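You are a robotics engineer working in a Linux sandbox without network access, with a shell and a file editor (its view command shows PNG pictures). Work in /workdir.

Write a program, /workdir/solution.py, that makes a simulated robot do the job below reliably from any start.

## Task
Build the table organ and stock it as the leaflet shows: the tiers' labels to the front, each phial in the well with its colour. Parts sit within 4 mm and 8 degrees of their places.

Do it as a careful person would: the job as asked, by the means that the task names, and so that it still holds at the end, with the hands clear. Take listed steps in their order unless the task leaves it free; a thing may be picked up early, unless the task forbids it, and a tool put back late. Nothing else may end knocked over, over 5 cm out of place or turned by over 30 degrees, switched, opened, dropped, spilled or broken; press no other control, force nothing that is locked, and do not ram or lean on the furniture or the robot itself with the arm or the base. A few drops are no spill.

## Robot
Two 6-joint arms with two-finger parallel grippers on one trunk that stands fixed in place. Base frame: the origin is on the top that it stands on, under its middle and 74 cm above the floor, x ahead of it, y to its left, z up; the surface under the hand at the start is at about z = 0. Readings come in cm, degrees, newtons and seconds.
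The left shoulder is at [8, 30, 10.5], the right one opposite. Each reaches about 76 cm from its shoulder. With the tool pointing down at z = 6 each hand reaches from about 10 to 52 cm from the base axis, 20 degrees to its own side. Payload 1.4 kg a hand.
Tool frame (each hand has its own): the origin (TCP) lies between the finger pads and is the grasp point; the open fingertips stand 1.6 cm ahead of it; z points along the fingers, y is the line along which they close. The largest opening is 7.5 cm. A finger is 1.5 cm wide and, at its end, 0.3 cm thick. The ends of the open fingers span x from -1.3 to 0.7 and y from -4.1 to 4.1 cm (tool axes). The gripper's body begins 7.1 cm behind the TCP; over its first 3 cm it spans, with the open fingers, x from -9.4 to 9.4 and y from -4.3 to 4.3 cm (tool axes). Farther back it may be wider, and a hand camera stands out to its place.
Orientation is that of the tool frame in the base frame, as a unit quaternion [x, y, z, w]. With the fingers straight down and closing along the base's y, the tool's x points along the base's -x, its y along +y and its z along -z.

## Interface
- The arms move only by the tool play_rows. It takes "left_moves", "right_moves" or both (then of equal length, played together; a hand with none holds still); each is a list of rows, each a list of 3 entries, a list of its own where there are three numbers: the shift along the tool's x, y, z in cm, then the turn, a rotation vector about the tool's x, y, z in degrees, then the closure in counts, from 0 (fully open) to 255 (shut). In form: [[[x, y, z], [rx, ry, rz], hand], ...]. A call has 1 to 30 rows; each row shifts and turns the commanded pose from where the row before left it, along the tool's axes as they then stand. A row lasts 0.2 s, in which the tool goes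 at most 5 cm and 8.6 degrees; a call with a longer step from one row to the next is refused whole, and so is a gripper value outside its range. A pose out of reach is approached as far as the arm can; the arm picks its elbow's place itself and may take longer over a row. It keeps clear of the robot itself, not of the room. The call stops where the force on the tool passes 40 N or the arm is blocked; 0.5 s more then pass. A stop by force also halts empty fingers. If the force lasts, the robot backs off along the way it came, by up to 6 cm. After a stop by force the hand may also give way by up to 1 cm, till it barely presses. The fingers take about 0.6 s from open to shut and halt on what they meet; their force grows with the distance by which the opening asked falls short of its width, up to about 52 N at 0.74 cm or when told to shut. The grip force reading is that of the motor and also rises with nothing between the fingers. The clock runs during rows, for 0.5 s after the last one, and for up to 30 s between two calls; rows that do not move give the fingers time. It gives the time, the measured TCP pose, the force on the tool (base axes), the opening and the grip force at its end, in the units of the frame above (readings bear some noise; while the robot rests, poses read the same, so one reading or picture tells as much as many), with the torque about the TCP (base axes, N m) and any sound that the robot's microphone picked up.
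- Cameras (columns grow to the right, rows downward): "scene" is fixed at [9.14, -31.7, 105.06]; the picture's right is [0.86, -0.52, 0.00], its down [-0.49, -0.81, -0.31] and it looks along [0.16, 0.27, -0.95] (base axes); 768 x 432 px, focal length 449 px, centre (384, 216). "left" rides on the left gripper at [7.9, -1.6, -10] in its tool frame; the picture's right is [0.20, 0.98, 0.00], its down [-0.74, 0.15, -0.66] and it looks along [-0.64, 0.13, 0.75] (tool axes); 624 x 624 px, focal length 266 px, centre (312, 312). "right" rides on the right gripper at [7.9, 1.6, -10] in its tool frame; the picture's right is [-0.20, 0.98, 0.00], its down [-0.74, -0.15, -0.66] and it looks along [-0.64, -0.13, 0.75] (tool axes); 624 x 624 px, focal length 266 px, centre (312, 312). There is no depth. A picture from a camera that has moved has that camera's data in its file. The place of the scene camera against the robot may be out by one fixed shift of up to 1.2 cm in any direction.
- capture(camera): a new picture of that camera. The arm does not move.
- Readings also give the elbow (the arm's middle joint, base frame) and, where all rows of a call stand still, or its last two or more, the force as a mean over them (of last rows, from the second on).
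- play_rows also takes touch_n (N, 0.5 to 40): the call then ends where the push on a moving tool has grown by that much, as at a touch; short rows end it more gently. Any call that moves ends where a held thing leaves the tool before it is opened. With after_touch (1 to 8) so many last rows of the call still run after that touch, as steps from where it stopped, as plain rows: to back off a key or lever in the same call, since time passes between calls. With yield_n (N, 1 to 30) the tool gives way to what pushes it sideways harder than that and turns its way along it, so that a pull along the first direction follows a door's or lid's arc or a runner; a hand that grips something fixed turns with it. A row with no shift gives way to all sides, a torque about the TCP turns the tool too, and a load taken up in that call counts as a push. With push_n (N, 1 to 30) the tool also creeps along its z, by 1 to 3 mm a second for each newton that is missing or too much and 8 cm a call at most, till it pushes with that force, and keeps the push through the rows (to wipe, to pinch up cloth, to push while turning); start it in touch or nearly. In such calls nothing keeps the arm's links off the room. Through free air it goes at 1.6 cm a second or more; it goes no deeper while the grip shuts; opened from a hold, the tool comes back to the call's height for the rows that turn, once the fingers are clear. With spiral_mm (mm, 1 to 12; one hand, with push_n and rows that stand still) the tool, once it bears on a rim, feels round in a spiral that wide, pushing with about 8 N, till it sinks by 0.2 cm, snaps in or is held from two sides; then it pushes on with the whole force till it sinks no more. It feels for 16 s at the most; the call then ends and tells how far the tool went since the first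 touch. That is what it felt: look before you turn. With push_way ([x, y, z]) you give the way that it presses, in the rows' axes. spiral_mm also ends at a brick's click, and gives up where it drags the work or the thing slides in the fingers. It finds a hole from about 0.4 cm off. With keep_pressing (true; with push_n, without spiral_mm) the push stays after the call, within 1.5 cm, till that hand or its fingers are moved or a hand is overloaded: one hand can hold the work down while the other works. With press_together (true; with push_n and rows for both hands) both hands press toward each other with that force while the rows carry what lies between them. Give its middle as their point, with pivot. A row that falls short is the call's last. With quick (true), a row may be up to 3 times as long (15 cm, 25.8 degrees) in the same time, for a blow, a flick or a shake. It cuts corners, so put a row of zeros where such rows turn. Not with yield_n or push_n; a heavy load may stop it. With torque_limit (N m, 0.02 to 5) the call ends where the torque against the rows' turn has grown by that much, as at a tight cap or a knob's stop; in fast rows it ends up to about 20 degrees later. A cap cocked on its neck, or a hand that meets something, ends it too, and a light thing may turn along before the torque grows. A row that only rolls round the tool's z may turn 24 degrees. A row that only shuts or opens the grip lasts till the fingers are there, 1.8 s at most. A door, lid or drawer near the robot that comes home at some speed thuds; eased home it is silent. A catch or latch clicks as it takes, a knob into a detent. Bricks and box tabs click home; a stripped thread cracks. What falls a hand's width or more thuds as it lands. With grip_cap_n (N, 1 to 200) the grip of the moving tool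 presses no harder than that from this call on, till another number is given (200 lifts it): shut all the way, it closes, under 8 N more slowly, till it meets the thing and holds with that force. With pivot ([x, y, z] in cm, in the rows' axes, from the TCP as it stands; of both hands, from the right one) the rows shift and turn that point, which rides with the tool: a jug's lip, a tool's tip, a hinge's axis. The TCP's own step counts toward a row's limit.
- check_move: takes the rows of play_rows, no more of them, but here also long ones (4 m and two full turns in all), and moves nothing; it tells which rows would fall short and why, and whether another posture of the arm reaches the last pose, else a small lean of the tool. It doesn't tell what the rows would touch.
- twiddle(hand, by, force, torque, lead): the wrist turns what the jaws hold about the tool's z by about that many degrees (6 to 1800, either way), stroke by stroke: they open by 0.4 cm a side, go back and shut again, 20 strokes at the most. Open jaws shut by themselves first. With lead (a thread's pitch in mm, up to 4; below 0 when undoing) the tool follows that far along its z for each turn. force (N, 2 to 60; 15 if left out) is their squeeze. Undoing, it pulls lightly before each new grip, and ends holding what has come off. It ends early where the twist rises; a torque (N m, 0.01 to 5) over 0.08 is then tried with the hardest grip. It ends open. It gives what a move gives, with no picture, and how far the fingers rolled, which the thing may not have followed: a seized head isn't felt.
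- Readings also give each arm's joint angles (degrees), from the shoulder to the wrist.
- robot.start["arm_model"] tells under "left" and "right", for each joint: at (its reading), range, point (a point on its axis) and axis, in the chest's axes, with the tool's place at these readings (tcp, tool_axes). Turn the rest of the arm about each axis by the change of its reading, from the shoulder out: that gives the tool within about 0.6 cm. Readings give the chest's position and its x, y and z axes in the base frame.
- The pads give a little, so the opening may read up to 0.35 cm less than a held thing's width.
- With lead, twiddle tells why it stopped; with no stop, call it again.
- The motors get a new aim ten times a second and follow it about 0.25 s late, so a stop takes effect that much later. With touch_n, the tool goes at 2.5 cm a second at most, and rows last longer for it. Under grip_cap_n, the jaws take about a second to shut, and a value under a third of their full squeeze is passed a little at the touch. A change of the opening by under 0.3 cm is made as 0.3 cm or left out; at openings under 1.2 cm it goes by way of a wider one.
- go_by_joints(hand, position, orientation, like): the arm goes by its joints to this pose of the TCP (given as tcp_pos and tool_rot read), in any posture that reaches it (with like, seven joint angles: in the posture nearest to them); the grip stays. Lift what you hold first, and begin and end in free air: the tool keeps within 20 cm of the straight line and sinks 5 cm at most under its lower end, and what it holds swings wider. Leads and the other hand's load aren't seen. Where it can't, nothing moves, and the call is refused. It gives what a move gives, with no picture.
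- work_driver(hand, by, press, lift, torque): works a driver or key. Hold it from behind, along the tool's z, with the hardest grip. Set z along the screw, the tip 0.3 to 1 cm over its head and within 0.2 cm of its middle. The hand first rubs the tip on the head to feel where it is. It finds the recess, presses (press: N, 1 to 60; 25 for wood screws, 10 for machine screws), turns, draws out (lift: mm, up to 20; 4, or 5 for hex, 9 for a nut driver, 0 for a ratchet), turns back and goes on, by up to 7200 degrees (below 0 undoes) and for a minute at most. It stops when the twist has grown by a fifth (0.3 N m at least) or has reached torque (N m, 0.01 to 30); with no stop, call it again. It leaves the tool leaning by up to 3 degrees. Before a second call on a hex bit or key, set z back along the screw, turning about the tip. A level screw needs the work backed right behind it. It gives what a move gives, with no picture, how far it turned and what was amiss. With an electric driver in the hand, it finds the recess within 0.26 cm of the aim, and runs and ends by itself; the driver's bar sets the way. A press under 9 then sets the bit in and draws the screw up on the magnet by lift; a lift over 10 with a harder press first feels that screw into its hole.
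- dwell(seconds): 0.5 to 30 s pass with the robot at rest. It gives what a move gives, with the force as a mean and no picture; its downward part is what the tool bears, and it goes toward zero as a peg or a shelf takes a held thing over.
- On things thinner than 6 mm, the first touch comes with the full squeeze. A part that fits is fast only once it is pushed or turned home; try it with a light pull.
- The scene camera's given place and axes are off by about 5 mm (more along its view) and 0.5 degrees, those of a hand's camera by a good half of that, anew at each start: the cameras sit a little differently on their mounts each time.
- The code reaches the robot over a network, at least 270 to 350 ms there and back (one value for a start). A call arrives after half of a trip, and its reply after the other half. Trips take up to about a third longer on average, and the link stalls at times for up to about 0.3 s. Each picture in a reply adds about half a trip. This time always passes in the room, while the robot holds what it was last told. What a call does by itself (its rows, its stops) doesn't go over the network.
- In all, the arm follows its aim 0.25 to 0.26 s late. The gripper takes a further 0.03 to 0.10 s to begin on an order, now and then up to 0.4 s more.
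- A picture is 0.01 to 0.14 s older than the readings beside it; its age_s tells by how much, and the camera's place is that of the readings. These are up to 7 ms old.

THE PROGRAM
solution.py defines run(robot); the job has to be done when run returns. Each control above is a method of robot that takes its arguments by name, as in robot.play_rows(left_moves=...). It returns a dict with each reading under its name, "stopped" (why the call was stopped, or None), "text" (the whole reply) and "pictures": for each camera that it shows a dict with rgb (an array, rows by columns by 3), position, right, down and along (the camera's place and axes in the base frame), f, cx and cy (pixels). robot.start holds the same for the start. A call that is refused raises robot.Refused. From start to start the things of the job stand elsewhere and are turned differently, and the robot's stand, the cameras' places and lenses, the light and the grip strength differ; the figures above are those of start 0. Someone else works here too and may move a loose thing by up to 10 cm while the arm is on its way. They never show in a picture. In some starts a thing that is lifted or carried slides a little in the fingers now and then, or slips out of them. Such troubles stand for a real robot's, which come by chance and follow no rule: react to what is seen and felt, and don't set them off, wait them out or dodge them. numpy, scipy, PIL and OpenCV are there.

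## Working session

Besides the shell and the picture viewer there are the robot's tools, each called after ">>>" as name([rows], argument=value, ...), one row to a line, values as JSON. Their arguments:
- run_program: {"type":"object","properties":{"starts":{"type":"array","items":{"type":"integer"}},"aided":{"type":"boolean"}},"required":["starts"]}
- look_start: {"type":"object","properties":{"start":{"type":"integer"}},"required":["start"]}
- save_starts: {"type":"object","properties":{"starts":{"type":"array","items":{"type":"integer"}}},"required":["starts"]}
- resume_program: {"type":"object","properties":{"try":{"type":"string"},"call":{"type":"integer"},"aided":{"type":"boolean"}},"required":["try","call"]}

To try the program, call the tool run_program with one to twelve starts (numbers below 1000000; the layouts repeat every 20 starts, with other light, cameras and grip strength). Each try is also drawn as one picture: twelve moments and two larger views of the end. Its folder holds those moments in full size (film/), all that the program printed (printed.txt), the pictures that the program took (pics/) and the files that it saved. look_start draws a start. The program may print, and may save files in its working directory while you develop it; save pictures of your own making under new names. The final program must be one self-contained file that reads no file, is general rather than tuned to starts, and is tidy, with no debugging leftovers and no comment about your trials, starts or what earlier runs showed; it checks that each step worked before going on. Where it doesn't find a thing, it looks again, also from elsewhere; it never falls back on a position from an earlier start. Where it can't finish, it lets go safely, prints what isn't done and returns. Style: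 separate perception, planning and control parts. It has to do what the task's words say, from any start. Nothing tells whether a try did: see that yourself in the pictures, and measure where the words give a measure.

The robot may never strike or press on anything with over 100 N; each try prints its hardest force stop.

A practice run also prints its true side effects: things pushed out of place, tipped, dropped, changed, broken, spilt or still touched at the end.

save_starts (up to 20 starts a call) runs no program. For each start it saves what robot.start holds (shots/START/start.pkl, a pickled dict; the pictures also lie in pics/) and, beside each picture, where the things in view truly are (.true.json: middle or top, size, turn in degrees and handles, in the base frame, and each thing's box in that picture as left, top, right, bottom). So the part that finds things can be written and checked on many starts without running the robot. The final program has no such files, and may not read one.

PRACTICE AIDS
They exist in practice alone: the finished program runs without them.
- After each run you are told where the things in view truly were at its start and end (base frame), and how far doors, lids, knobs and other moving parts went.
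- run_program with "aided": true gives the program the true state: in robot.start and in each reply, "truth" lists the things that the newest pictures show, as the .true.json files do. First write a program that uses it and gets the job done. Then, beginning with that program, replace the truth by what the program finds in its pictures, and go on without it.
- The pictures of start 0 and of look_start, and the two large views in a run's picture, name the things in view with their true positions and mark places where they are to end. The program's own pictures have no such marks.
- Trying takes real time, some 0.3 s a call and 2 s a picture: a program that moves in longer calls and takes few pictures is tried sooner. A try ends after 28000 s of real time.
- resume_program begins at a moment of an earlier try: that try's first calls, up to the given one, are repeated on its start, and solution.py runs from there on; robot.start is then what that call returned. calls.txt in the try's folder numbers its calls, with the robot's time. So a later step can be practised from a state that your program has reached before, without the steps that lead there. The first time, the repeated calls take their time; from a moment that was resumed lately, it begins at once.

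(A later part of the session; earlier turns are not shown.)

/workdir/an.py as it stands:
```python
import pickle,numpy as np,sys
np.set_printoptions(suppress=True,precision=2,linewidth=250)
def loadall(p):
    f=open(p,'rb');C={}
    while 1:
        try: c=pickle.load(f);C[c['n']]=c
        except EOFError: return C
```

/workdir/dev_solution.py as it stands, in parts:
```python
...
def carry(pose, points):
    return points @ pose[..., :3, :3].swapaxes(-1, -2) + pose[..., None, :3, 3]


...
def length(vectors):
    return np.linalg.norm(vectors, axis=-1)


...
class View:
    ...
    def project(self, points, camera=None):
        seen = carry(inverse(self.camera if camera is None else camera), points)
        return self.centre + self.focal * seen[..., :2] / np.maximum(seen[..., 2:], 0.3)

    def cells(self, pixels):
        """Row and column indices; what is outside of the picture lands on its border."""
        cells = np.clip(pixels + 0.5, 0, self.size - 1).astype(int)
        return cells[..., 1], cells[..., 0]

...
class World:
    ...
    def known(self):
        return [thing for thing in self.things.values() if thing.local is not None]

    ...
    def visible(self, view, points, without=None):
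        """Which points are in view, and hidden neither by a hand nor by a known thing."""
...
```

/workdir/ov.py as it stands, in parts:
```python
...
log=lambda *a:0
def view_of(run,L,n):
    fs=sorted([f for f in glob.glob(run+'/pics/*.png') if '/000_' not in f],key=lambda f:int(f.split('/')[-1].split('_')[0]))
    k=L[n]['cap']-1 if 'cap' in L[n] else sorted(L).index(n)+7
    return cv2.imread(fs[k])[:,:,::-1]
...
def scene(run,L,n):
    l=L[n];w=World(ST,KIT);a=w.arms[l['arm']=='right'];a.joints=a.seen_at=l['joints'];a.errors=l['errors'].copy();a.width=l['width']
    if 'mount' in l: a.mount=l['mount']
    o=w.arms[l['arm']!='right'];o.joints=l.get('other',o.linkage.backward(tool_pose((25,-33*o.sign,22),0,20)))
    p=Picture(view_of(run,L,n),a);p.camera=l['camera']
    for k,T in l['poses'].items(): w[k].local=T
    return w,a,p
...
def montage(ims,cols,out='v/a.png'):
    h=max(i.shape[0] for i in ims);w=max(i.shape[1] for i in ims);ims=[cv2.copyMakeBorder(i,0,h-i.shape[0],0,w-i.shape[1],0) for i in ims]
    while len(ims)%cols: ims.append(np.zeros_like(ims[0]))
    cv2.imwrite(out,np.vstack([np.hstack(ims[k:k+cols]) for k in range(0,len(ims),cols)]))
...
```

```bash
cd /workdir; for s in 21 28; do echo == $s; cat runs/012_start$s/log.txt | cut -c1-190 | head -120; tail -5 runs/012_start$s/printed.txt; done
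```

```text
== 21
  0 fingers left 0.76 [-0.15  0.03 -0.08]
  1 fingers right 0.74 [-0.08  0.02 -0.13]
  5   look r [0.36 0.07 0.32] [ 0.39  4.14 -2.44] boar:55/235
  8   look r [ 0.17 -0.71  0.13] [-0.17  0.04 -0.05] 
 11   look r [ 0.01 -0.02 -0.02] [-0.01  0.01  0.02] 
 14   look r [-0.04  0.16 -0.02] [ 0.28 -0.05  0.05] 
 17   look l [ 0.49  0.28 -0.38] [ 5.95  1.52 -0.9 ] plin:54/408
 20   look l [-0.14  0.4   0.13] [ 0.24 -0.35  0.11] 
 23   look l [ 0.08 -0.13  0.05] [-0.05  0.02  0.09] plin:39/124
 23 SAVE 23
 23 MOVE right side right 2.0 1.0 True tilt 35
 25   look r [ 0.04  0.02 -0.31] [-0.22 -0.73 -0.06] pot:52/29
 27   look r [-0.19  0.09 -0.07] [-0.03  0.02  0.2 ] pot:47/27
 32   look r [-0.02  0.06  0.03] [0.14 0.03 0.03] plin:50/456
 32   before grip [-0.02 -0.02  0.07]
 33   width 0.94 1.0
 36   look r [ 0.01 -0.04  0.03] [-0.08 -0.04  0.02] boar:55/410 righ:67/180 left:49/140 pot:53/38
 36   in hand [-0.07  0.04 -0.06] [-0.07 -0.59  0.31] 0.94
 38   look r [0.09 0.07 0.  ] [ 0.24 -0.11 -0.06] righ:70/225
 40   look r [ 0.01 -0.05  0.02] [-0.03 -0.03 -0.03] righ:71/225
 45   hover (0, 0) [-0.4   0.02  2.38 -0.43 -0.03  1.42] [-0.1   3.24 -0.18] [ 1.2  1.4 -0.4]
 46   entry [-0.44  0.08  1.63 -0.46  0.02  0.73] [ 0.15  3.02 -0.22] [-0.3  0.5  0.5]
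 47   entry [ 0.16 -0.12  1.41  0.13 -0.07  0.54] [0.23 2.96 0.14] [-0.4  0.8  0.1]
 48   entry [0.12 0.04 0.6  0.12 0.07 0.5 ] [-0.01  0.34  0.1 ] [ 2.3  1.3 -0.2]
 49   look r [-0.01 -0.02 -0.02] [-0.08  0.13 -0.01] righ:70/204
 49   entered [ 0.1  -0.01  0.57  0.09  0.01  0.46] [-0.33  0.38  0.08] [ 2.3  1.3 -0.2]
 50     push False [-0.13  0.   -0.23] [ 0.5 -0.1 -0.3]
 51     push False [-0.04  0.   -0.09] [1.2 1.4 2.8]
 52     push False [-0.08  0.05 -0.07] [-1.3  0.3  4.1]
 53   look r [0.06 0.04 0.01] [ 0.09 -0.16  0.06] righ:69/226
 53   down [ 0.24 -0.05 -0.07  0.24 -0.11  0.16] [-0.99 -0.78 -0.19] [-1.3  0.3  4.1]
 56   look r [-0.02 -0.04 -0.03] [-0.06  0.11 -0.21] 
 56   placed [ 0.18 -0.   -0.01] [-0.17 -0.56 -0.09]
 56 SAVE 56
 56 MOVE left side left 0.8 1.0 True tilt 35
 59   look l [ 0.03  0.01 -0.08] [ 0.06 -0.32  0.02] plin:43/463 boar:52/466 left:43/381
 61   look l [-0.05 -0.11 -0.02] [-0.12  0.04 -0.1 ] plin:40/474 boar:50/414 left:38/371
 65   look l [-0.01 -0.01  0.04] [-0.08 -0.05 -0.  ] plin:30/426 boar:49/379 left:38/358
 65   before grip [ 0.06  0.08 -0.02]
 66   width 0.0 1.0
 69   look l [-0.01  0.02 -0.01] [ 0.05  0.01 -0.01] plin:31/446 boar:48/365 left:40/240
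 69   in hand [-0.06 -0.07  0.19] [-0.98 -1.24  0.48] 0.0
 71   look l [0.04 0.02 0.06] [-0.07 -0.09  0.22] boar:40/504 left:41/238
 73   look l [-0.07 -0.02 -0.01] [-0.03  0.07 -0.17] boar:43/533 left:39/235
 78   hover (0, 0) [-0.3   0.07  2.44 -0.32  0.08  1.55] [0.29 2.99 0.05] [-0.2  0.1  0.6]
 79   entry [-0.45  0.15  1.38 -0.48  0.06  0.38] [-0.08  3.37 -0.28] [ 1.7 -1.9  0.2]
 80   entry [ 0.49 -0.16  1.74  0.47 -0.16  0.98] [-0.3   2.59  0.02] [ 0.  -1.2  0.7]
 81   entry [-0.04  0.07  0.57 -0.04  0.06  0.43] [ 0.08  0.47 -0.02] [ 1.1 -1.4  0.9]
 82   look l [ 0.03  0.05 -0.09] [ 0.23 -0.05  0.1 ] boar:42/521 left:45/235
 82   entered [ 0.77 -0.07 -0.85  0.67  0.22  0.96] [ 0.52 -6.12  1.02] [ 1.1 -1.4  0.9]
 84   look l [-0.05 -0.06  0.03] [-0.15  0.   -0.14] boar:43/540 left:47/184
 84   down [ 0.29  0.01 -0.52  0.28 -0.1   0.07] [ 1.26 -1.99 -0.32] [-1.5  1.3 -0.1]
 87   look l [ 0.04  0.04 -0.04] [ 0.16 -0.01  0.12] boar:46/570 left:44/304
 87   placed [ 0.19 -0.06 -0.31] [ 0.97 -0.75 -0.48]
 87 SAVE 87
 87 MOVE crest right 4.7 0.8 True tilt 45
 90   look r [ 0.01 -0.01 -0.03] [-0.09  0.01  0.06] 
 92   look r [-0.02  0.05  0.  ] [ 0.07 -0.06  0.14] 
 97   look r [-0.01 -0.01 -0.02] [-0.03  0.06  0.02] 
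 97   before grip [-0.05  0.01 -0.  ]
 98   width 0.7 0.8
101   look r [0.   0.01 0.02] [ 0.02 -0.01 -0.02] cres:68/188
101   in hand [ 0.    0.07 -0.05] [-0.27 -0.02  0.38] 0.7
103   look r [-0.03 -0.1  -0.  ] [-0.11  0.03 -0.19] left:27/284 cres:70/186
106   look l [-0.05  0.02  0.03] [-0.06  0.08 -0.06] left:35/203 cres:74/122
107   look r [-0.04  0.02  0.01] [-0.04  0.05  0.06] left:33/286 cres:70/182
112   hover (0, 0) [0.39 0.03 2.85 0.33 0.03 2.88] [ 0.14 -7.16  0.29] [2.2 0.1 0.6]
113   entry [ 0.18 -0.03  2.38  0.23 -0.03  2.32] [-0.18 -6.77 -0.07] [1.3 0.2 1.3]
114     push False [-0.26 -0.12 -0.2 ] [ 1.5 -0.1  3. ]
115     push False [-0.2  -0.01 -0.14] [-0.4  0.2  1.5]
116     push False [-0.08 -0.16 -0.1 ] [1.9 1.  1.1]
116   entry [-0.15  0.18  2.22 -0.2   0.18  2.31] [ 0.32 -7.69  0.27] [1.9 1.  1.1]
117   entry [-0.27 -0.07  1.64 -0.29 -0.07  1.58] [-0.16 -5.55  0.14] [-0.1  0.  -1.5]
118     push False [0.14 0.04 0.23] [-2.  -0.5 -2.3]
119     push False [0.16 0.06 0.07] [2.5 0.5 0.5]
120     push False [ 0.1   0.04 -0.12] [-1.7 -0.3 -1.5]
120   entry [-0.26 -0.06  1.61 -0.19 -0.06  1.56] [-0.18  0.44 -0.25] [-1.7 -0.3 -1.5]
121   look l [-0.    0.   -0.01] [-0.01  0.02 -0.03] left:33/190 cres:75/125
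122   look r [0.05 0.03 0.04] [ 0.14 -0.14  0.15] righ:49/44 left:37/248 cres:67/169
122   entered [-0.15 -0.    1.7  -0.18 -0.01  1.61] [-0.31  0.29  0.09] [-1.7 -0.3 -1.5]
124   look l [0. 0. 0.] [-0.01  0.01 -0.01] left:28/178 cres:75/119
125   look r [-0.    0.    0.04] [-0.03 -0.    0.09] boar:54/89 left:37/222 cres:67/129
125   down [-0.11 -0.12 -0.02 -0.19 -0.12 -0.14] [-0.38  0.11  0.24] [ 0.4 -0.1  1.5]
128   look l [-0.    0.01  0.  ] [-0.   -0.   -0.01] boar:43/62 left:36/178 cres:39/170
129   look r [-0.    0.02  0.03] [ 0.07 -0.07  0.  ] righ:48/20 left:38/218 cres:32/252
129   placed [-0.21 -0.27 -0.19] [-1.19 -0.46  3.11]
129 SAVE 129
129 MOVE head right 8.5 1.1 True tilt 25
132   look r [ 0.02  0.   -0.06] [-0.04  0.07 -0.03] 
134   look r [ 0.01  0.   -0.  ] [-0.04 -0.06  0.01] 
137   look r [ 0.    0.01 -0.01] [-0.02  0.02 -0.05] 
137   before grip [ 0.   -0.03  0.05]
138   width 0.79 1.1
141   look r [-0.01  0.   -0.01] [-0.01  0.04 -0.01] head:74/317
141   in hand [ 0.01 -0.08 -0.04] [-0.17  0.15  0.25] 0.79
143   look r [-0.02 -0.1   0.07] [-0.12  0.06 -0.1 ] left:38/89 cres:24/167 head:70/319
145   look r [-0.01  0.02  0.01] [0.07 0.02 0.01] boar:53/125 righ:35/138 left:44/99 cres:16/67 head:70/319
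146   hover (0, 0) [ 0.01  0.    1.79 -0.02  0.    1.73] [-0.19 -0.06  0.12] [-0.5 -0.1 -0.6]
147   entry [ 0.02  0.08  0.85 -0.01  0.08  0.9 ] [0.14 0.29 0.09] [ 0.   0.  -0.9]
148   look r [ 0.03  0.01 -0.02] [-0.03 -0.01  0.01] boar:52/112 left:34/101 cres:28/58 head:70/319
148   entered [0.05 0.09 0.83 0.02 0.09 0.89] [0.18 0.32 0.07] [ 0.   0.  -0.9]
150   look r [-0.02  0.02  0.03] [-0.01  0.06  0.02] boar:44/101 righ:44/202 left:43/100 cres:46/47 head:70/319
150   down [ 0.07  0.01  0.03  0.1   0.01 -0.13] [-0.53  0.38 -0.11] [1.1 0.8 3.5]
153   look r [ 0.01  0.04 -0.03] [ 0.08 -0.    0.06] righ:25/278 left:45/81 cres:26/181 head:41/356 pot:39/17
153   placed [-0.1   0.29 -0.13] [-2.04  0.86  0.89]
153 SAVE 153
153 MOVE heart right 2.7 2.6 True tilt 20
156   look r [ 0.02 -0.1   0.02] [ 0.1  -0.03 -0.1 ] boar:49/99
158   look r [ 0.02 -0.    0.02] [ 0.07 -0.04 -0.  ] boar:51/83
161   look r [-0.   -0.    0.01] [ 0.03  0.01 -0.01] 
161   before grip [ 0.04  0.01 -0.06]
162   width 2.07 2.6
165   look r [-0.01 -0.   -0.03] [0.01 0.03 0.01] hear:73/447
165   in hand [0.   0.02 0.03] [0.28 0.35 0.08] 2.07
167   look r [-0.02 -0.04  0.03] [-0.08 -0.02  0.01] boar:41/436 righ:45/126 left:32/228 cres:23/63 head:29/143 hear:71/447
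169   look r [-0.01  0.05 -0.01] [ 0.1  -0.03  0.08] boar:44/394 righ:50/141 left:32/225 cres:26/59 head:29/168 hear:72/456
170   hover (0, 0) [-0.01  0.01  1.79  0.01  0.    1.73] [-0.21  0.04 -0.04] [2.  2.2 0.2]
171     push True [-0.04 -0.03 -0.43] [-0.7  0.4 -0.5]
172     push True [ 0.   -0.01 -0.38] [-1.6 -1.  -1.2]
173     push True [ 0.02  0.02 -0.37] [-1.6 -1.9 -1.1]
    handler.place(thing, move)
    ~~~~~~~~~~~~~^^^^^^^^^^^^^
  File "solution.py", line 1414, in place
    raise Trouble("it doesn't go in")
<run_path>.Trouble: it doesn't go in
== 28
  0 fingers left 0.75 [ 0.    0.15 -0.24]
  1 fingers right 0.73 [-0.17  0.14 -0.18]
  5   look r [-0.06 -0.08  0.23] [-3.06  1.1   0.31] 
  8   look r [-0.06 -0.02  0.04] [-0.   -0.65  0.04] 
 11   look r [-0.01 -0.07  0.01] [ 0.02  0.01 -0.15] 
 14   look r [ 0.05  0.03 -0.01] [-0.07 -0.08  0.22] 
 17   look l [-0.35 -1.03 -0.03] [-3.03 -3.23  3.56] red:28/29
 20   look l [ 0.01 -0.25 -0.13] [-0.19  0.16  0.01] 
 23   look l [-0.08  0.06  0.04] [ 0.46 -0.05 -0.08] 
 23 SAVE 23
 23 MOVE right side right 1.9 1.0 True tilt 45
 25   look r [-0.01  0.07 -0.15] [ 0.2  -0.08 -0.2 ] pot:39/32
 27   look r [-0.11  0.09  0.03] [ 0.02 -0.06  0.21] whit:39/75 pot:41/33
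 32   look r [ 0.    0.02 -0.01] [-0.05 -0.05 -0.02] pot:28/20
 32   before grip [0.01 0.02 0.08]
 33   width 0.94 1.0
 36   look r [-0.02 -0.05 -0.01] [-0.1   0.09 -0.05] righ:71/206 pot:42/39
 36   in hand [-0.05 -0.01 -0.05] [ 0.23 -0.17 -0.07] 0.94
 37   STOP stopped in row 11 (right hand): the held thing left the tool; the commanded pose is now the measured one
    driver.travel(arm, aim(shift(*move.end.lift)))
    ~~~~~~~~~~~~~^^^^^^^^^^^^^^^^^^^^^^^^^^^^^^^^^
  File "solution.py", line 1306, in travel
    raise Trouble(stopped)
<run_path>.Trouble: stopped in row 11 (right hand): the held thing left the tool; the commanded pose is now the measured one
```

```bash
cd /workdir; cat > /tmp/m1.py <<'E'
import sys;sys.path.insert(0,'/workdir')
from ov import *
ims=[]
for run in ('012_start21','012_start25','012_start28','012_start37'):
    run='runs/'+run;L=loadall(run+'/looks.pkl')
    for n in (5,8,17):
        ims.append(view_of(run,L,n)[::-1,::-1,::-1][190:].copy())
montage(ims,3)
E
python /tmp/m1.py
```

```text
(no output)
```

View /workdir/v/a.png

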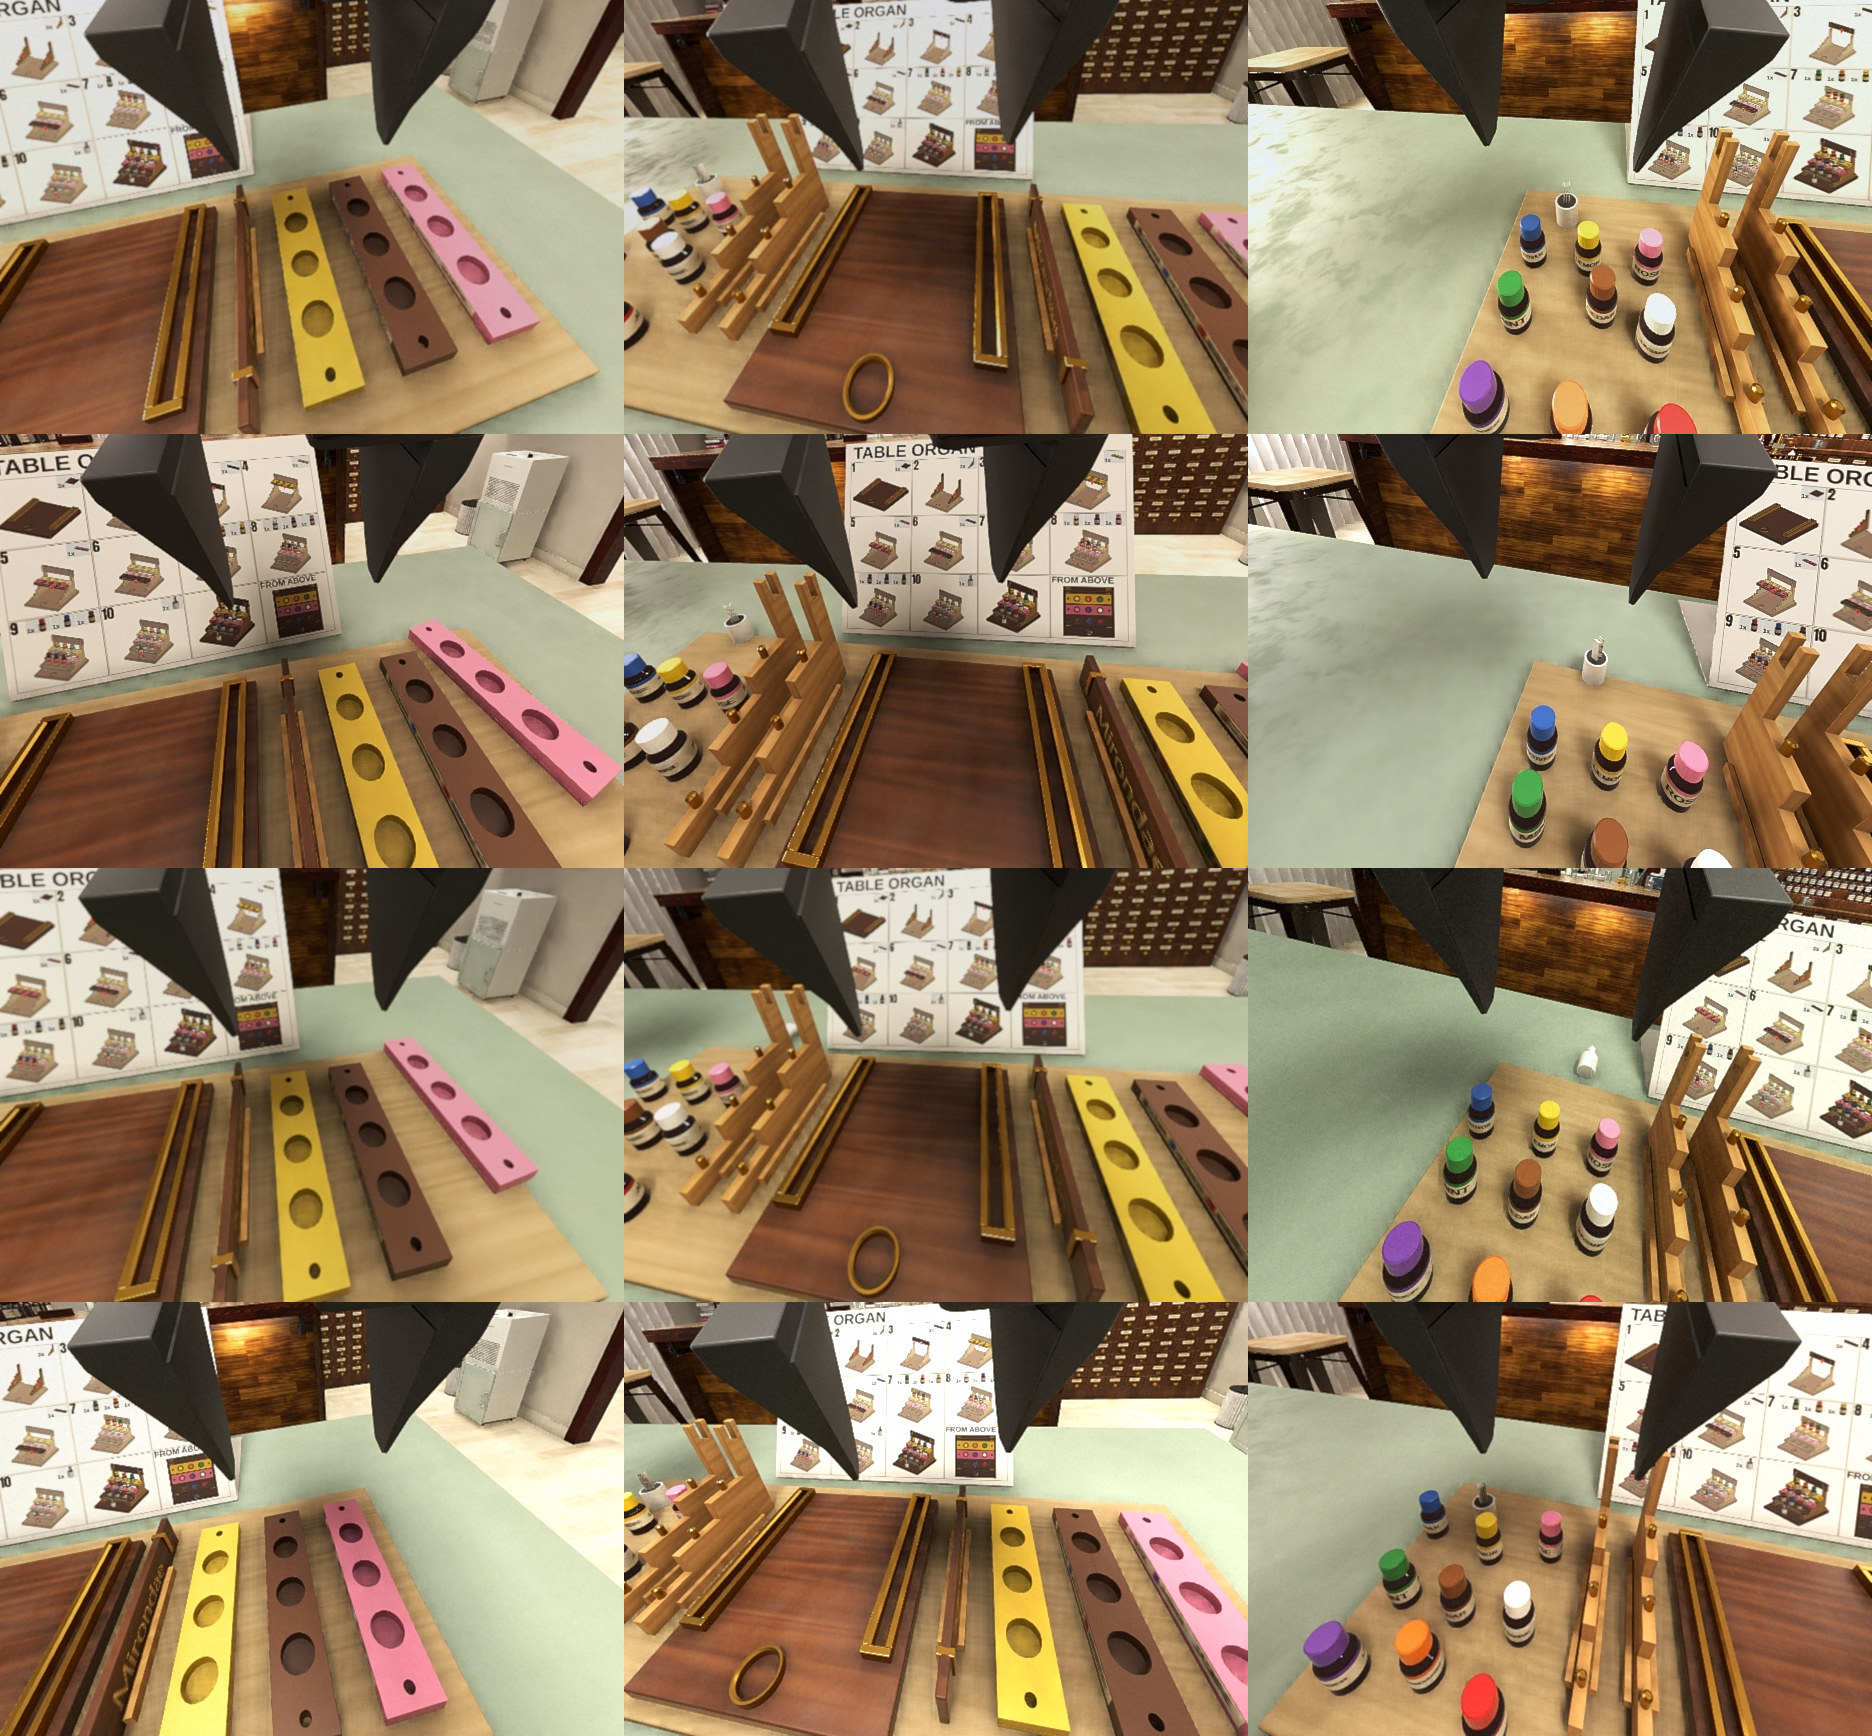

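```bash
cd /workdir; cat > cs.py <<'E'
from ov import *
import collections
D=collections.defaultdict(list)
for run in ('011_start0','012_start21','012_start25','012_start28','012_start37'):
    run='runs/'+run;L=loadall(run+'/looks.pkl')
    for n in list(L)[:7]+list(L)[7::6]:
        if run.endswith('21') and n>56: break
        w,a,p=scene(run,L,n)
        for t in w.known():
            if t.name not in L[n]['quality'] or L[n]['quality'][t.name][0]<.5 or not len(t.shape.spots): continue
            P=carry(t.pose,t.shape.spots);v=w.visible(p,P);c=p.rgb[p.cells(p.project(P))]
            for k,cc,vv,s in zip(t.shape.paints,c,v,t.shape.spots):
                if vv: D[(t.shape.name,t.colour+('T' if s[2]>5.9 else '') if k=='own' else k)].append((*cc,int(run.split('start')[1]),a.sign))
pickle.dump(dict(D),open('/tmp/cs.pkl','wb'))
for k,v in sorted(D.items()):
    v=np.array(v);l=np.log(v[:,:3]+25);f=np.c_[l.mean(1),l[:,0]-l[:,1],l[:,2]-l[:,1]]
    print(k,len(v),np.median(v[:,:3],0).round(),'L',np.percentile(f[:,0],[5,50,95]),'rg',np.percentile(f[:,1],[5,50,95]),'bg',np.percentile(f[:,2],[5,50,95]))
E
python cs.py
```

```text
('crest', 'dark wood') 486 [79. 52. 31.] L [3.82 4.33 4.8 ] rg [0.16 0.32 0.43] bg [-0.43 -0.31 -0.15]
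('phial', 'black') 3867 [51. 36. 28.] L [3.82 4.14 5.15] rg [0.03 0.21 0.3 ] bg [-0.35 -0.14 -0.05]
('phial', 'blue') 254 [ 53.  77. 109.] L [4.26 4.66 5.23] rg [-0.33 -0.14  0.08] bg [-0.08  0.21  0.42]
('phial', 'blueT') 134 [ 93. 127. 189.] L [4.68 5.05 5.52] rg [-0.36 -0.24  0.  ] bg [-0.    0.33  0.47]
('phial', 'brown') 253 [105.  62.  32.] L [4.12 4.46 5.  ] rg [0.09 0.37 0.47] bg [-0.5  -0.39 -0.18]
('phial', 'brownT') 141 [170. 106.  62.] L [4.39 4.86 5.45] rg [0.03 0.34 0.49] bg [-0.5  -0.32 -0.07]
('phial', 'green') 194 [ 65. 106.  50.] L [3.91 4.58 5.16] rg [-0.54 -0.27  0.04] bg [-0.66 -0.51 -0.16]
('phial', 'greenT') 107 [ 87. 174.  84.] L [4.21 4.9  5.52] rg [-0.69 -0.44  0.  ] bg [-0.69 -0.54 -0.03]
('phial', 'orange') 173 [177.  83.  34.] L [4.14 4.69 5.1 ] rg [0.27 0.58 0.74] bg [-0.91 -0.55 -0.16]
('phial', 'orangeT') 103 [238. 155.  76.] L [4.61 5.12 5.49] rg [0.11 0.38 0.61] bg [-0.86 -0.52 -0.11]
('phial', 'pink') 303 [168.  93.  89.] L [4.5  4.93 5.22] rg [0.23 0.52 0.63] bg [-0.26 -0.02  0.08]
('phial', 'pinkT') 169 [233. 160. 179.] L [4.78 5.37 5.53] rg [0.11 0.33 0.53] bg [-0.03  0.06  0.12]
('phial', 'purple') 193 [ 98.  65. 103.] L [4.09 4.72 5.15] rg [0.05 0.3  0.45] bg [-0.05  0.3   0.54]
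('phial', 'purpleT') 110 [160.  99. 182.] L [4.6  5.13 5.49] rg [0.07 0.35 0.48] bg [0.03 0.43 0.64]
('phial', 'red') 164 [152.  47.  33.] L [3.95 4.48 5.2 ] rg [0.26 0.77 1.15] bg [-0.36 -0.22 -0.13]
('phial', 'redT') 101 [228.  78.  66.] L [4.56 4.88 5.37] rg [0.13 0.86 1.18] bg [-0.17 -0.1  -0.04]
('phial', 'white') 307 [190. 166. 134.] L [4.63 5.23 5.49] rg [0.04 0.1  0.17] bg [-0.27 -0.17 -0.11]
('phial', 'whiteT') 177 [242. 241. 235.] L [4.93 5.58 5.63] rg [-0.02  0.    0.07] bg [-0.13 -0.01  0.01]
('phial', 'yellow') 299 [176. 137.  30.] L [4.19 4.82 5.18] rg [0.11 0.22 0.31] bg [-1.36 -0.95 -0.35]
('phial', 'yellowT') 173 [233. 221.  78.] L [4.47 5.26 5.49] rg [-0.    0.07  0.23] bg [-1.18 -0.84 -0.06]
('plinth', 'dark wood') 554 [119.  73.  47.] L [4.11 4.62 4.89] rg [0.25 0.38 0.44] bg [-0.36 -0.28 -0.17]
('pot', 'white') 914 [176. 160. 129.] L [4.64 5.19 5.44] rg [-0.01  0.09  0.16] bg [-0.27 -0.17 -0.1 ]
('side', 'wood') 2006 [129.  84.  43.] L [4.11 4.65 5.21] rg [0.21 0.34 0.4 ] bg [-0.58 -0.49 -0.3 ]
('tier', 'brown') 584 [108.  72.  52.] L [4.18 4.6  4.89] rg [0.2  0.32 0.37] bg [-0.28 -0.23 -0.16]
('tier', 'pink') 544 [227. 143. 153.] L [4.47 5.29 5.42] rg [0.28 0.44 0.56] bg [0.   0.06 0.08]
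('tier', 'yellow') 561 [217. 180.  64.] L [4.64 5.11 5.38] rg [0.03 0.18 0.24] bg [-0.95 -0.81 -0.5 ]
```

```bash
cd /workdir; for d in runs/011* runs/012*; do echo $d; ls -la --time-style=full-iso $d | awk '{print $7,$9}' | cut -c1-8,19- | sort | sed -n '2,4p;$p' | tr '\n' ' '; echo; tail -1 $d/log.txt | cut -c1-100; python - <<E
from an import *
C=loadall('$d/calls.pkl');print(len(C),list(C.values())[-1]['reply']['t'])
E
done; du -sh runs; df -h . | tail -1; nproc; free -g
```

```text
runs/011_start0
00:00:00 calls.txt 00:00:00 film.png 22:52:37 printed.txt 23:18:50 .. 
548   placed [-0.14  0.03  0.07] [-0.24  0.43  0.  ]
381 856.6
runs/012_start21
00:00:00 calls.txt 00:00:00 film.png 23:18:50 .. 23:29:27 film 
256   entered [-0.31 -0.26  1.54 -0.29 -0.26  1.44] [-0.31 -0.22 -0.05] [-0.7  2.   5.8]
167 370.1
runs/012_start25
00:00:00 calls.txt 00:00:00 film.png 23:18:47 solution.py 23:37:39 film 
464 SAVE 464
305 695.2
runs/012_start28
00:00:00 calls.txt 00:00:00 film.png 23:18:50 .. 23:20:23 film 
 37   STOP stopped in row 11 (right hand): the held thing left the tool; the commanded pose is now t
19 54.0
runs/012_start37
00:00:00 calls.txt 00:00:00 film.png 23:18:40 solution.py 23:24:06 film 
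126 SAVE 126
81 183.9
712M	runs
/dev/vda        252G  2.4G   79G   3% /
2
               total        used        free      shared  buff/cache   available
Mem:               3           0           3           0           0           3
Swap:              0           0           0
```

```bash
cd /workdir; for s in 25 37; do echo == $s; grep -v "look" runs/012_start$s/log.txt | grep -E "MOVE|placed|hover|in hand|width|STOP" | cut -c1-120; done | head -130
```

```text
== 25
 23 MOVE right side right 2.0 1.0 True tilt 45
 32   width 0.92 1.0
 35   in hand [-0.17 -0.01 -0.01] [-0.   -0.38  0.1 ] 0.92
 40   hover (0, 0) [-0.37  0.04  2.4  -0.39 -0.01  1.55] [-0.08  2.9  -0.17] [-0.9 -0.1 -0.4]
 52   placed [ 0.06 -0.03 -0.  ] [ 0.06 -0.09  0.16]
 52 MOVE left side left 1.3 1.0 True tilt 35
 64   width 0.92 1.0
 67   in hand [-0.01  0.   -0.05] [ 0.37 -0.23 -0.12] 0.92
 76   hover (0, 0) [-0.34  0.08  2.3  -0.36  0.07  1.43] [ 0.12  2.94 -0.04] [-0.5 -2.1  0.1]
 88   placed [0.09 0.01 0.05] [ 0.14 -0.18  0.13]
 88 MOVE crest right 7.2 0.8 True tilt 45
 99   width 0.73 0.8
102   in hand [ 0.11  0.02 -0.04] [-0.15  0.6   0.29] 0.73
112   hover (0, 0) [ 0.27 -0.01  2.91  0.23 -0.01  2.85] [-0.18 -7.08  0.14] [-1.4  0.2 -1.5]
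127   placed [-0.09  0.07 -0.07] [ 0.01  0.89 -0.07]
127 MOVE head right 2.8 4.6 False tilt 10
136   width 4.52 4.6
139   in hand [-0.01 -0.03 -0.05] [ 0.12 -0.14 -0.05] 4.52
147   hover (0, 0) [ 0.01  0.01  0.42  0.01 -0.01  0.36] [ 0.12  0.2  -0.06] [-0.3  0.  -1.2]
154 MOVE head right 5.9 1.1 True tilt 15
161   width 0.79 1.1
164   in hand [ 0.02 -0.12  0.06] [-0.09  0.19  0.12] 0.79
173   hover (0, 0) [0.07 0.01 1.78 0.05 0.01 1.8 ] [ 0.07 -0.22  0.06] [-0.5  0.4 -0.4]
180   placed [-0.06 -0.01  0.01] [0.03 0.46 0.02]
180 MOVE heart right 2.9 4.6 False tilt 10
188   width 4.52 4.6
191   in hand [-0.04 -0.03  0.05] [-0.01 -0.15 -0.22] 4.52
197   hover (0, 0) [ 0.03 -0.01  0.26  0.03  0.02  0.3 ] [ 0.21  0.1  -0.08] [-0.5 -0.5 -1.3]
203 MOVE heart right 2.5 2.6 True tilt 20
212   width 2.08 2.6
215   in hand [-0.    0.01 -0.01] [-0.16  0.03  0.04] 2.08
223   hover (0, 0) [ 0.03 -0.01  1.78  0.06 -0.01  1.8 ] [ 0.05  0.13 -0.08] [-0.8 -0.9 -1.5]
230   placed [ 0.01 -0.    0.05] [-0.1   0.   -0.06]
230 MOVE base right 2.4 2.6 True tilt 20
238   width 2.08 2.6
241   in hand [ 0.01  0.01 -0.09] [-0.16 -0.06  0.17] 2.08
248   hover (0, 0) [-0.04  0.    1.74  0.01  0.    1.72] [-0.07 -0.23 -0.18] [1. 1. 0.]
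257   placed [ 0.04 -0.    0.03] [-0.2  -0.67  0.13]
257 MOVE green right 6.2 2.7 True tilt 35
266   width 2.61 2.7
269   in hand [-0.08 -0.01 -0.2 ] [ 0.17 -0.64 -0.11] 2.61
274   hover (0, 0) [0.03 0.03 1.62] [ 0.06 -0.09  0.03] [ 1.  -0.2  0.9]
281   placed [ 0.08 -0.02  0.07] [-0.07 -0.61  0.  ]
281 MOVE orange right 2.3 2.7 True tilt 30
290   width 2.61 2.7
293   in hand [-0.09  0.01 -0.15] [-0.28 -0.81  0.16] 2.61
298   hover (0, 0) [0.03 0.   1.46] [-0.17 -0.29 -0.17] [ 0.4 -0.8 -1.2]
308   placed [0.06 0.02 0.05] [ 0.01 -0.61  0.  ]
308 MOVE yellow right 2.6 2.7 True tilt 30
317   width 2.57 2.7
320   in hand [ 0.06  0.02 -0.11] [-0.41 -0.03  0.23] 2.57
325   hover (0, 0) [ 0.04 -0.02  1.53] [ 0.3   0.02 -0.27] [-0.3  0.3 -0.7]
333   placed [0.06 0.04 0.04] [-0.09 -0.41 -0.  ]
333 MOVE white right 2.2 2.7 True tilt 30
341   width 2.57 2.7
344   in hand [-0.05  0.02 -0.09] [-0.31 -0.56  0.15] 2.57
349   hover (0, 0) [ 0.01 -0.03  1.55] [ 0.1  -0.01  0.04] [ 0.1 -0.3  0.1]
358   placed [ 0.03 -0.    0.08] [ 0.17 -0.92  0.  ]
358 MOVE purple right 2.9 2.7 True tilt 35
370   width 2.61 2.7
373   in hand [ 0.02 -0.01 -0.14] [ 0.08 -0.33 -0.04] 2.61
382   hover (0, 0) [-0.04  0.02  1.48] [0.2  0.34 0.25] [ 0.5 -1.1 -0.6]
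391   placed [-0.04 -0.05  0.07] [-0.29  0.43 -0.  ]
391 MOVE pink right 2.5 2.7 True tilt 20
400   width 2.57 2.7
403   in hand [ 0.07 -0.02  0.05] [ 0.06 -0.37 -0.02] 2.57
412   hover (0, 0) [-0.04  0.01  1.47] [-0.07  0.05 -0.03] [0.3 0.4 0.5]
419   placed [ 0.03 -0.06  0.07] [ 0.07 -0.51  0.  ]
419 MOVE red right 2.1 2.7 True tilt 30
431   width 2.61 2.7
434   in hand [ 0.08 -0.    0.01] [-0.28 -0.44  0.17] 2.61
439   hover (0, 0) [-0.01 -0.01  1.58] [-0.03  0.19  0.27] [-0.3  0.  -0.1]
452   hover (0, 0) [0.06 0.01 1.53] [-0.02 -0.   -0.03] [ 0.  -0.6 -0.6]
464   placed [0.03 0.01 0.04] [0.5  0.92 0.  ]
== 37
 23 MOVE right side left 2.1 1.0 True tilt 45
 31   width 0.94 1.0
 34   in hand [-0.03 -0.01  0.04] [-0.2  -0.74 -0.06] 0.94
 39   hover (0, 0) [-0.37 -0.02  2.44 -0.4   0.02  1.49] [-0.01  3.22  0.11] [ 0.7 -0.2 -1.3]
 51   placed [0.08 0.01 0.03] [ 0.24 -0.23  0.05]
 51 MOVE left side left 0.4 1.0 True tilt 35
 64   width 0.94 1.0
 67   in hand [ 0.08 -0.04 -0.06] [ 0.46  0.12 -0.21] 0.94
 76   hover (0, 0) [-0.2  -0.01  2.5  -0.22  0.05  1.62] [0.2  2.97 0.22] [-2.1  1.9 -1.4]
 87   placed [0.05 0.03 0.02] [ 0.14  0.07 -0.04]
 87 MOVE crest left 5.9 0.8 True tilt 45
 95   width 0.7 0.8
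 98   in hand [ 0.06 -0.01  0.02] [-0.18  0.42 -0.22] 0.7
109   hover (0, 0) [0.26 0.04 2.69 0.31 0.04 2.67] [ 0.08 -6.96  0.18] [-2.8  0.7 -2.3]
126   placed [-0.11 -0.09 -0.03] [-0.13  0.72 -0.01]
```

```bash
cd /workdir; cat > /tmp/m2.py <<'E'
import sys;sys.path.insert(0,'/workdir')
from ov import *
rows=[]
for run in ('011_start0','012_start25','012_start28','012_start37'):
    run='runs/'+run;L=loadall(run+'/looks.pkl')
    for n in list(L)[:7]:
        w,a,p=scene(run,L,n)
        for k in ('head','heart','base'):
            if w[k].local is None: continue
            for x in (-2.31,2.31):
                y,z=np.meshgrid(np.linspace(10,-10,400),np.linspace(1.9,-.2,42));P=carry(w[k].pose,np.c_[0*y.ravel()+x,y.ravel(),z.ravel()])
                v=w.visible(p,P[(z.ravel()>.3)&(z.ravel()<1.4)][::20])
                if v.mean()<.3: continue
                im=cv2.remap(p.rgb,p.project(P).reshape(42,400,2).astype(np.float32),None,cv2.INTER_LINEAR).astype(np.uint8)[:,:,::-1]
                h=length(p.project(carry(w[k].pose,np.array([[x,0,0],[x,0,1.67]])))[0]-p.project(carry(w[k].pose,np.array([[x,0,0],[x,0,1.67]])))[1])
                im=cv2.copyMakeBorder(im,0,3,150,0,0);cv2.putText(im,f"{run[-2:]} {n} {k} {x:.0f} {v.mean():.1f}",(0,25),0,.45,(255,255,255));rows.append(im)
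montage(rows,3)
E
python /tmp/m2.py
```

```text
(no output)
```

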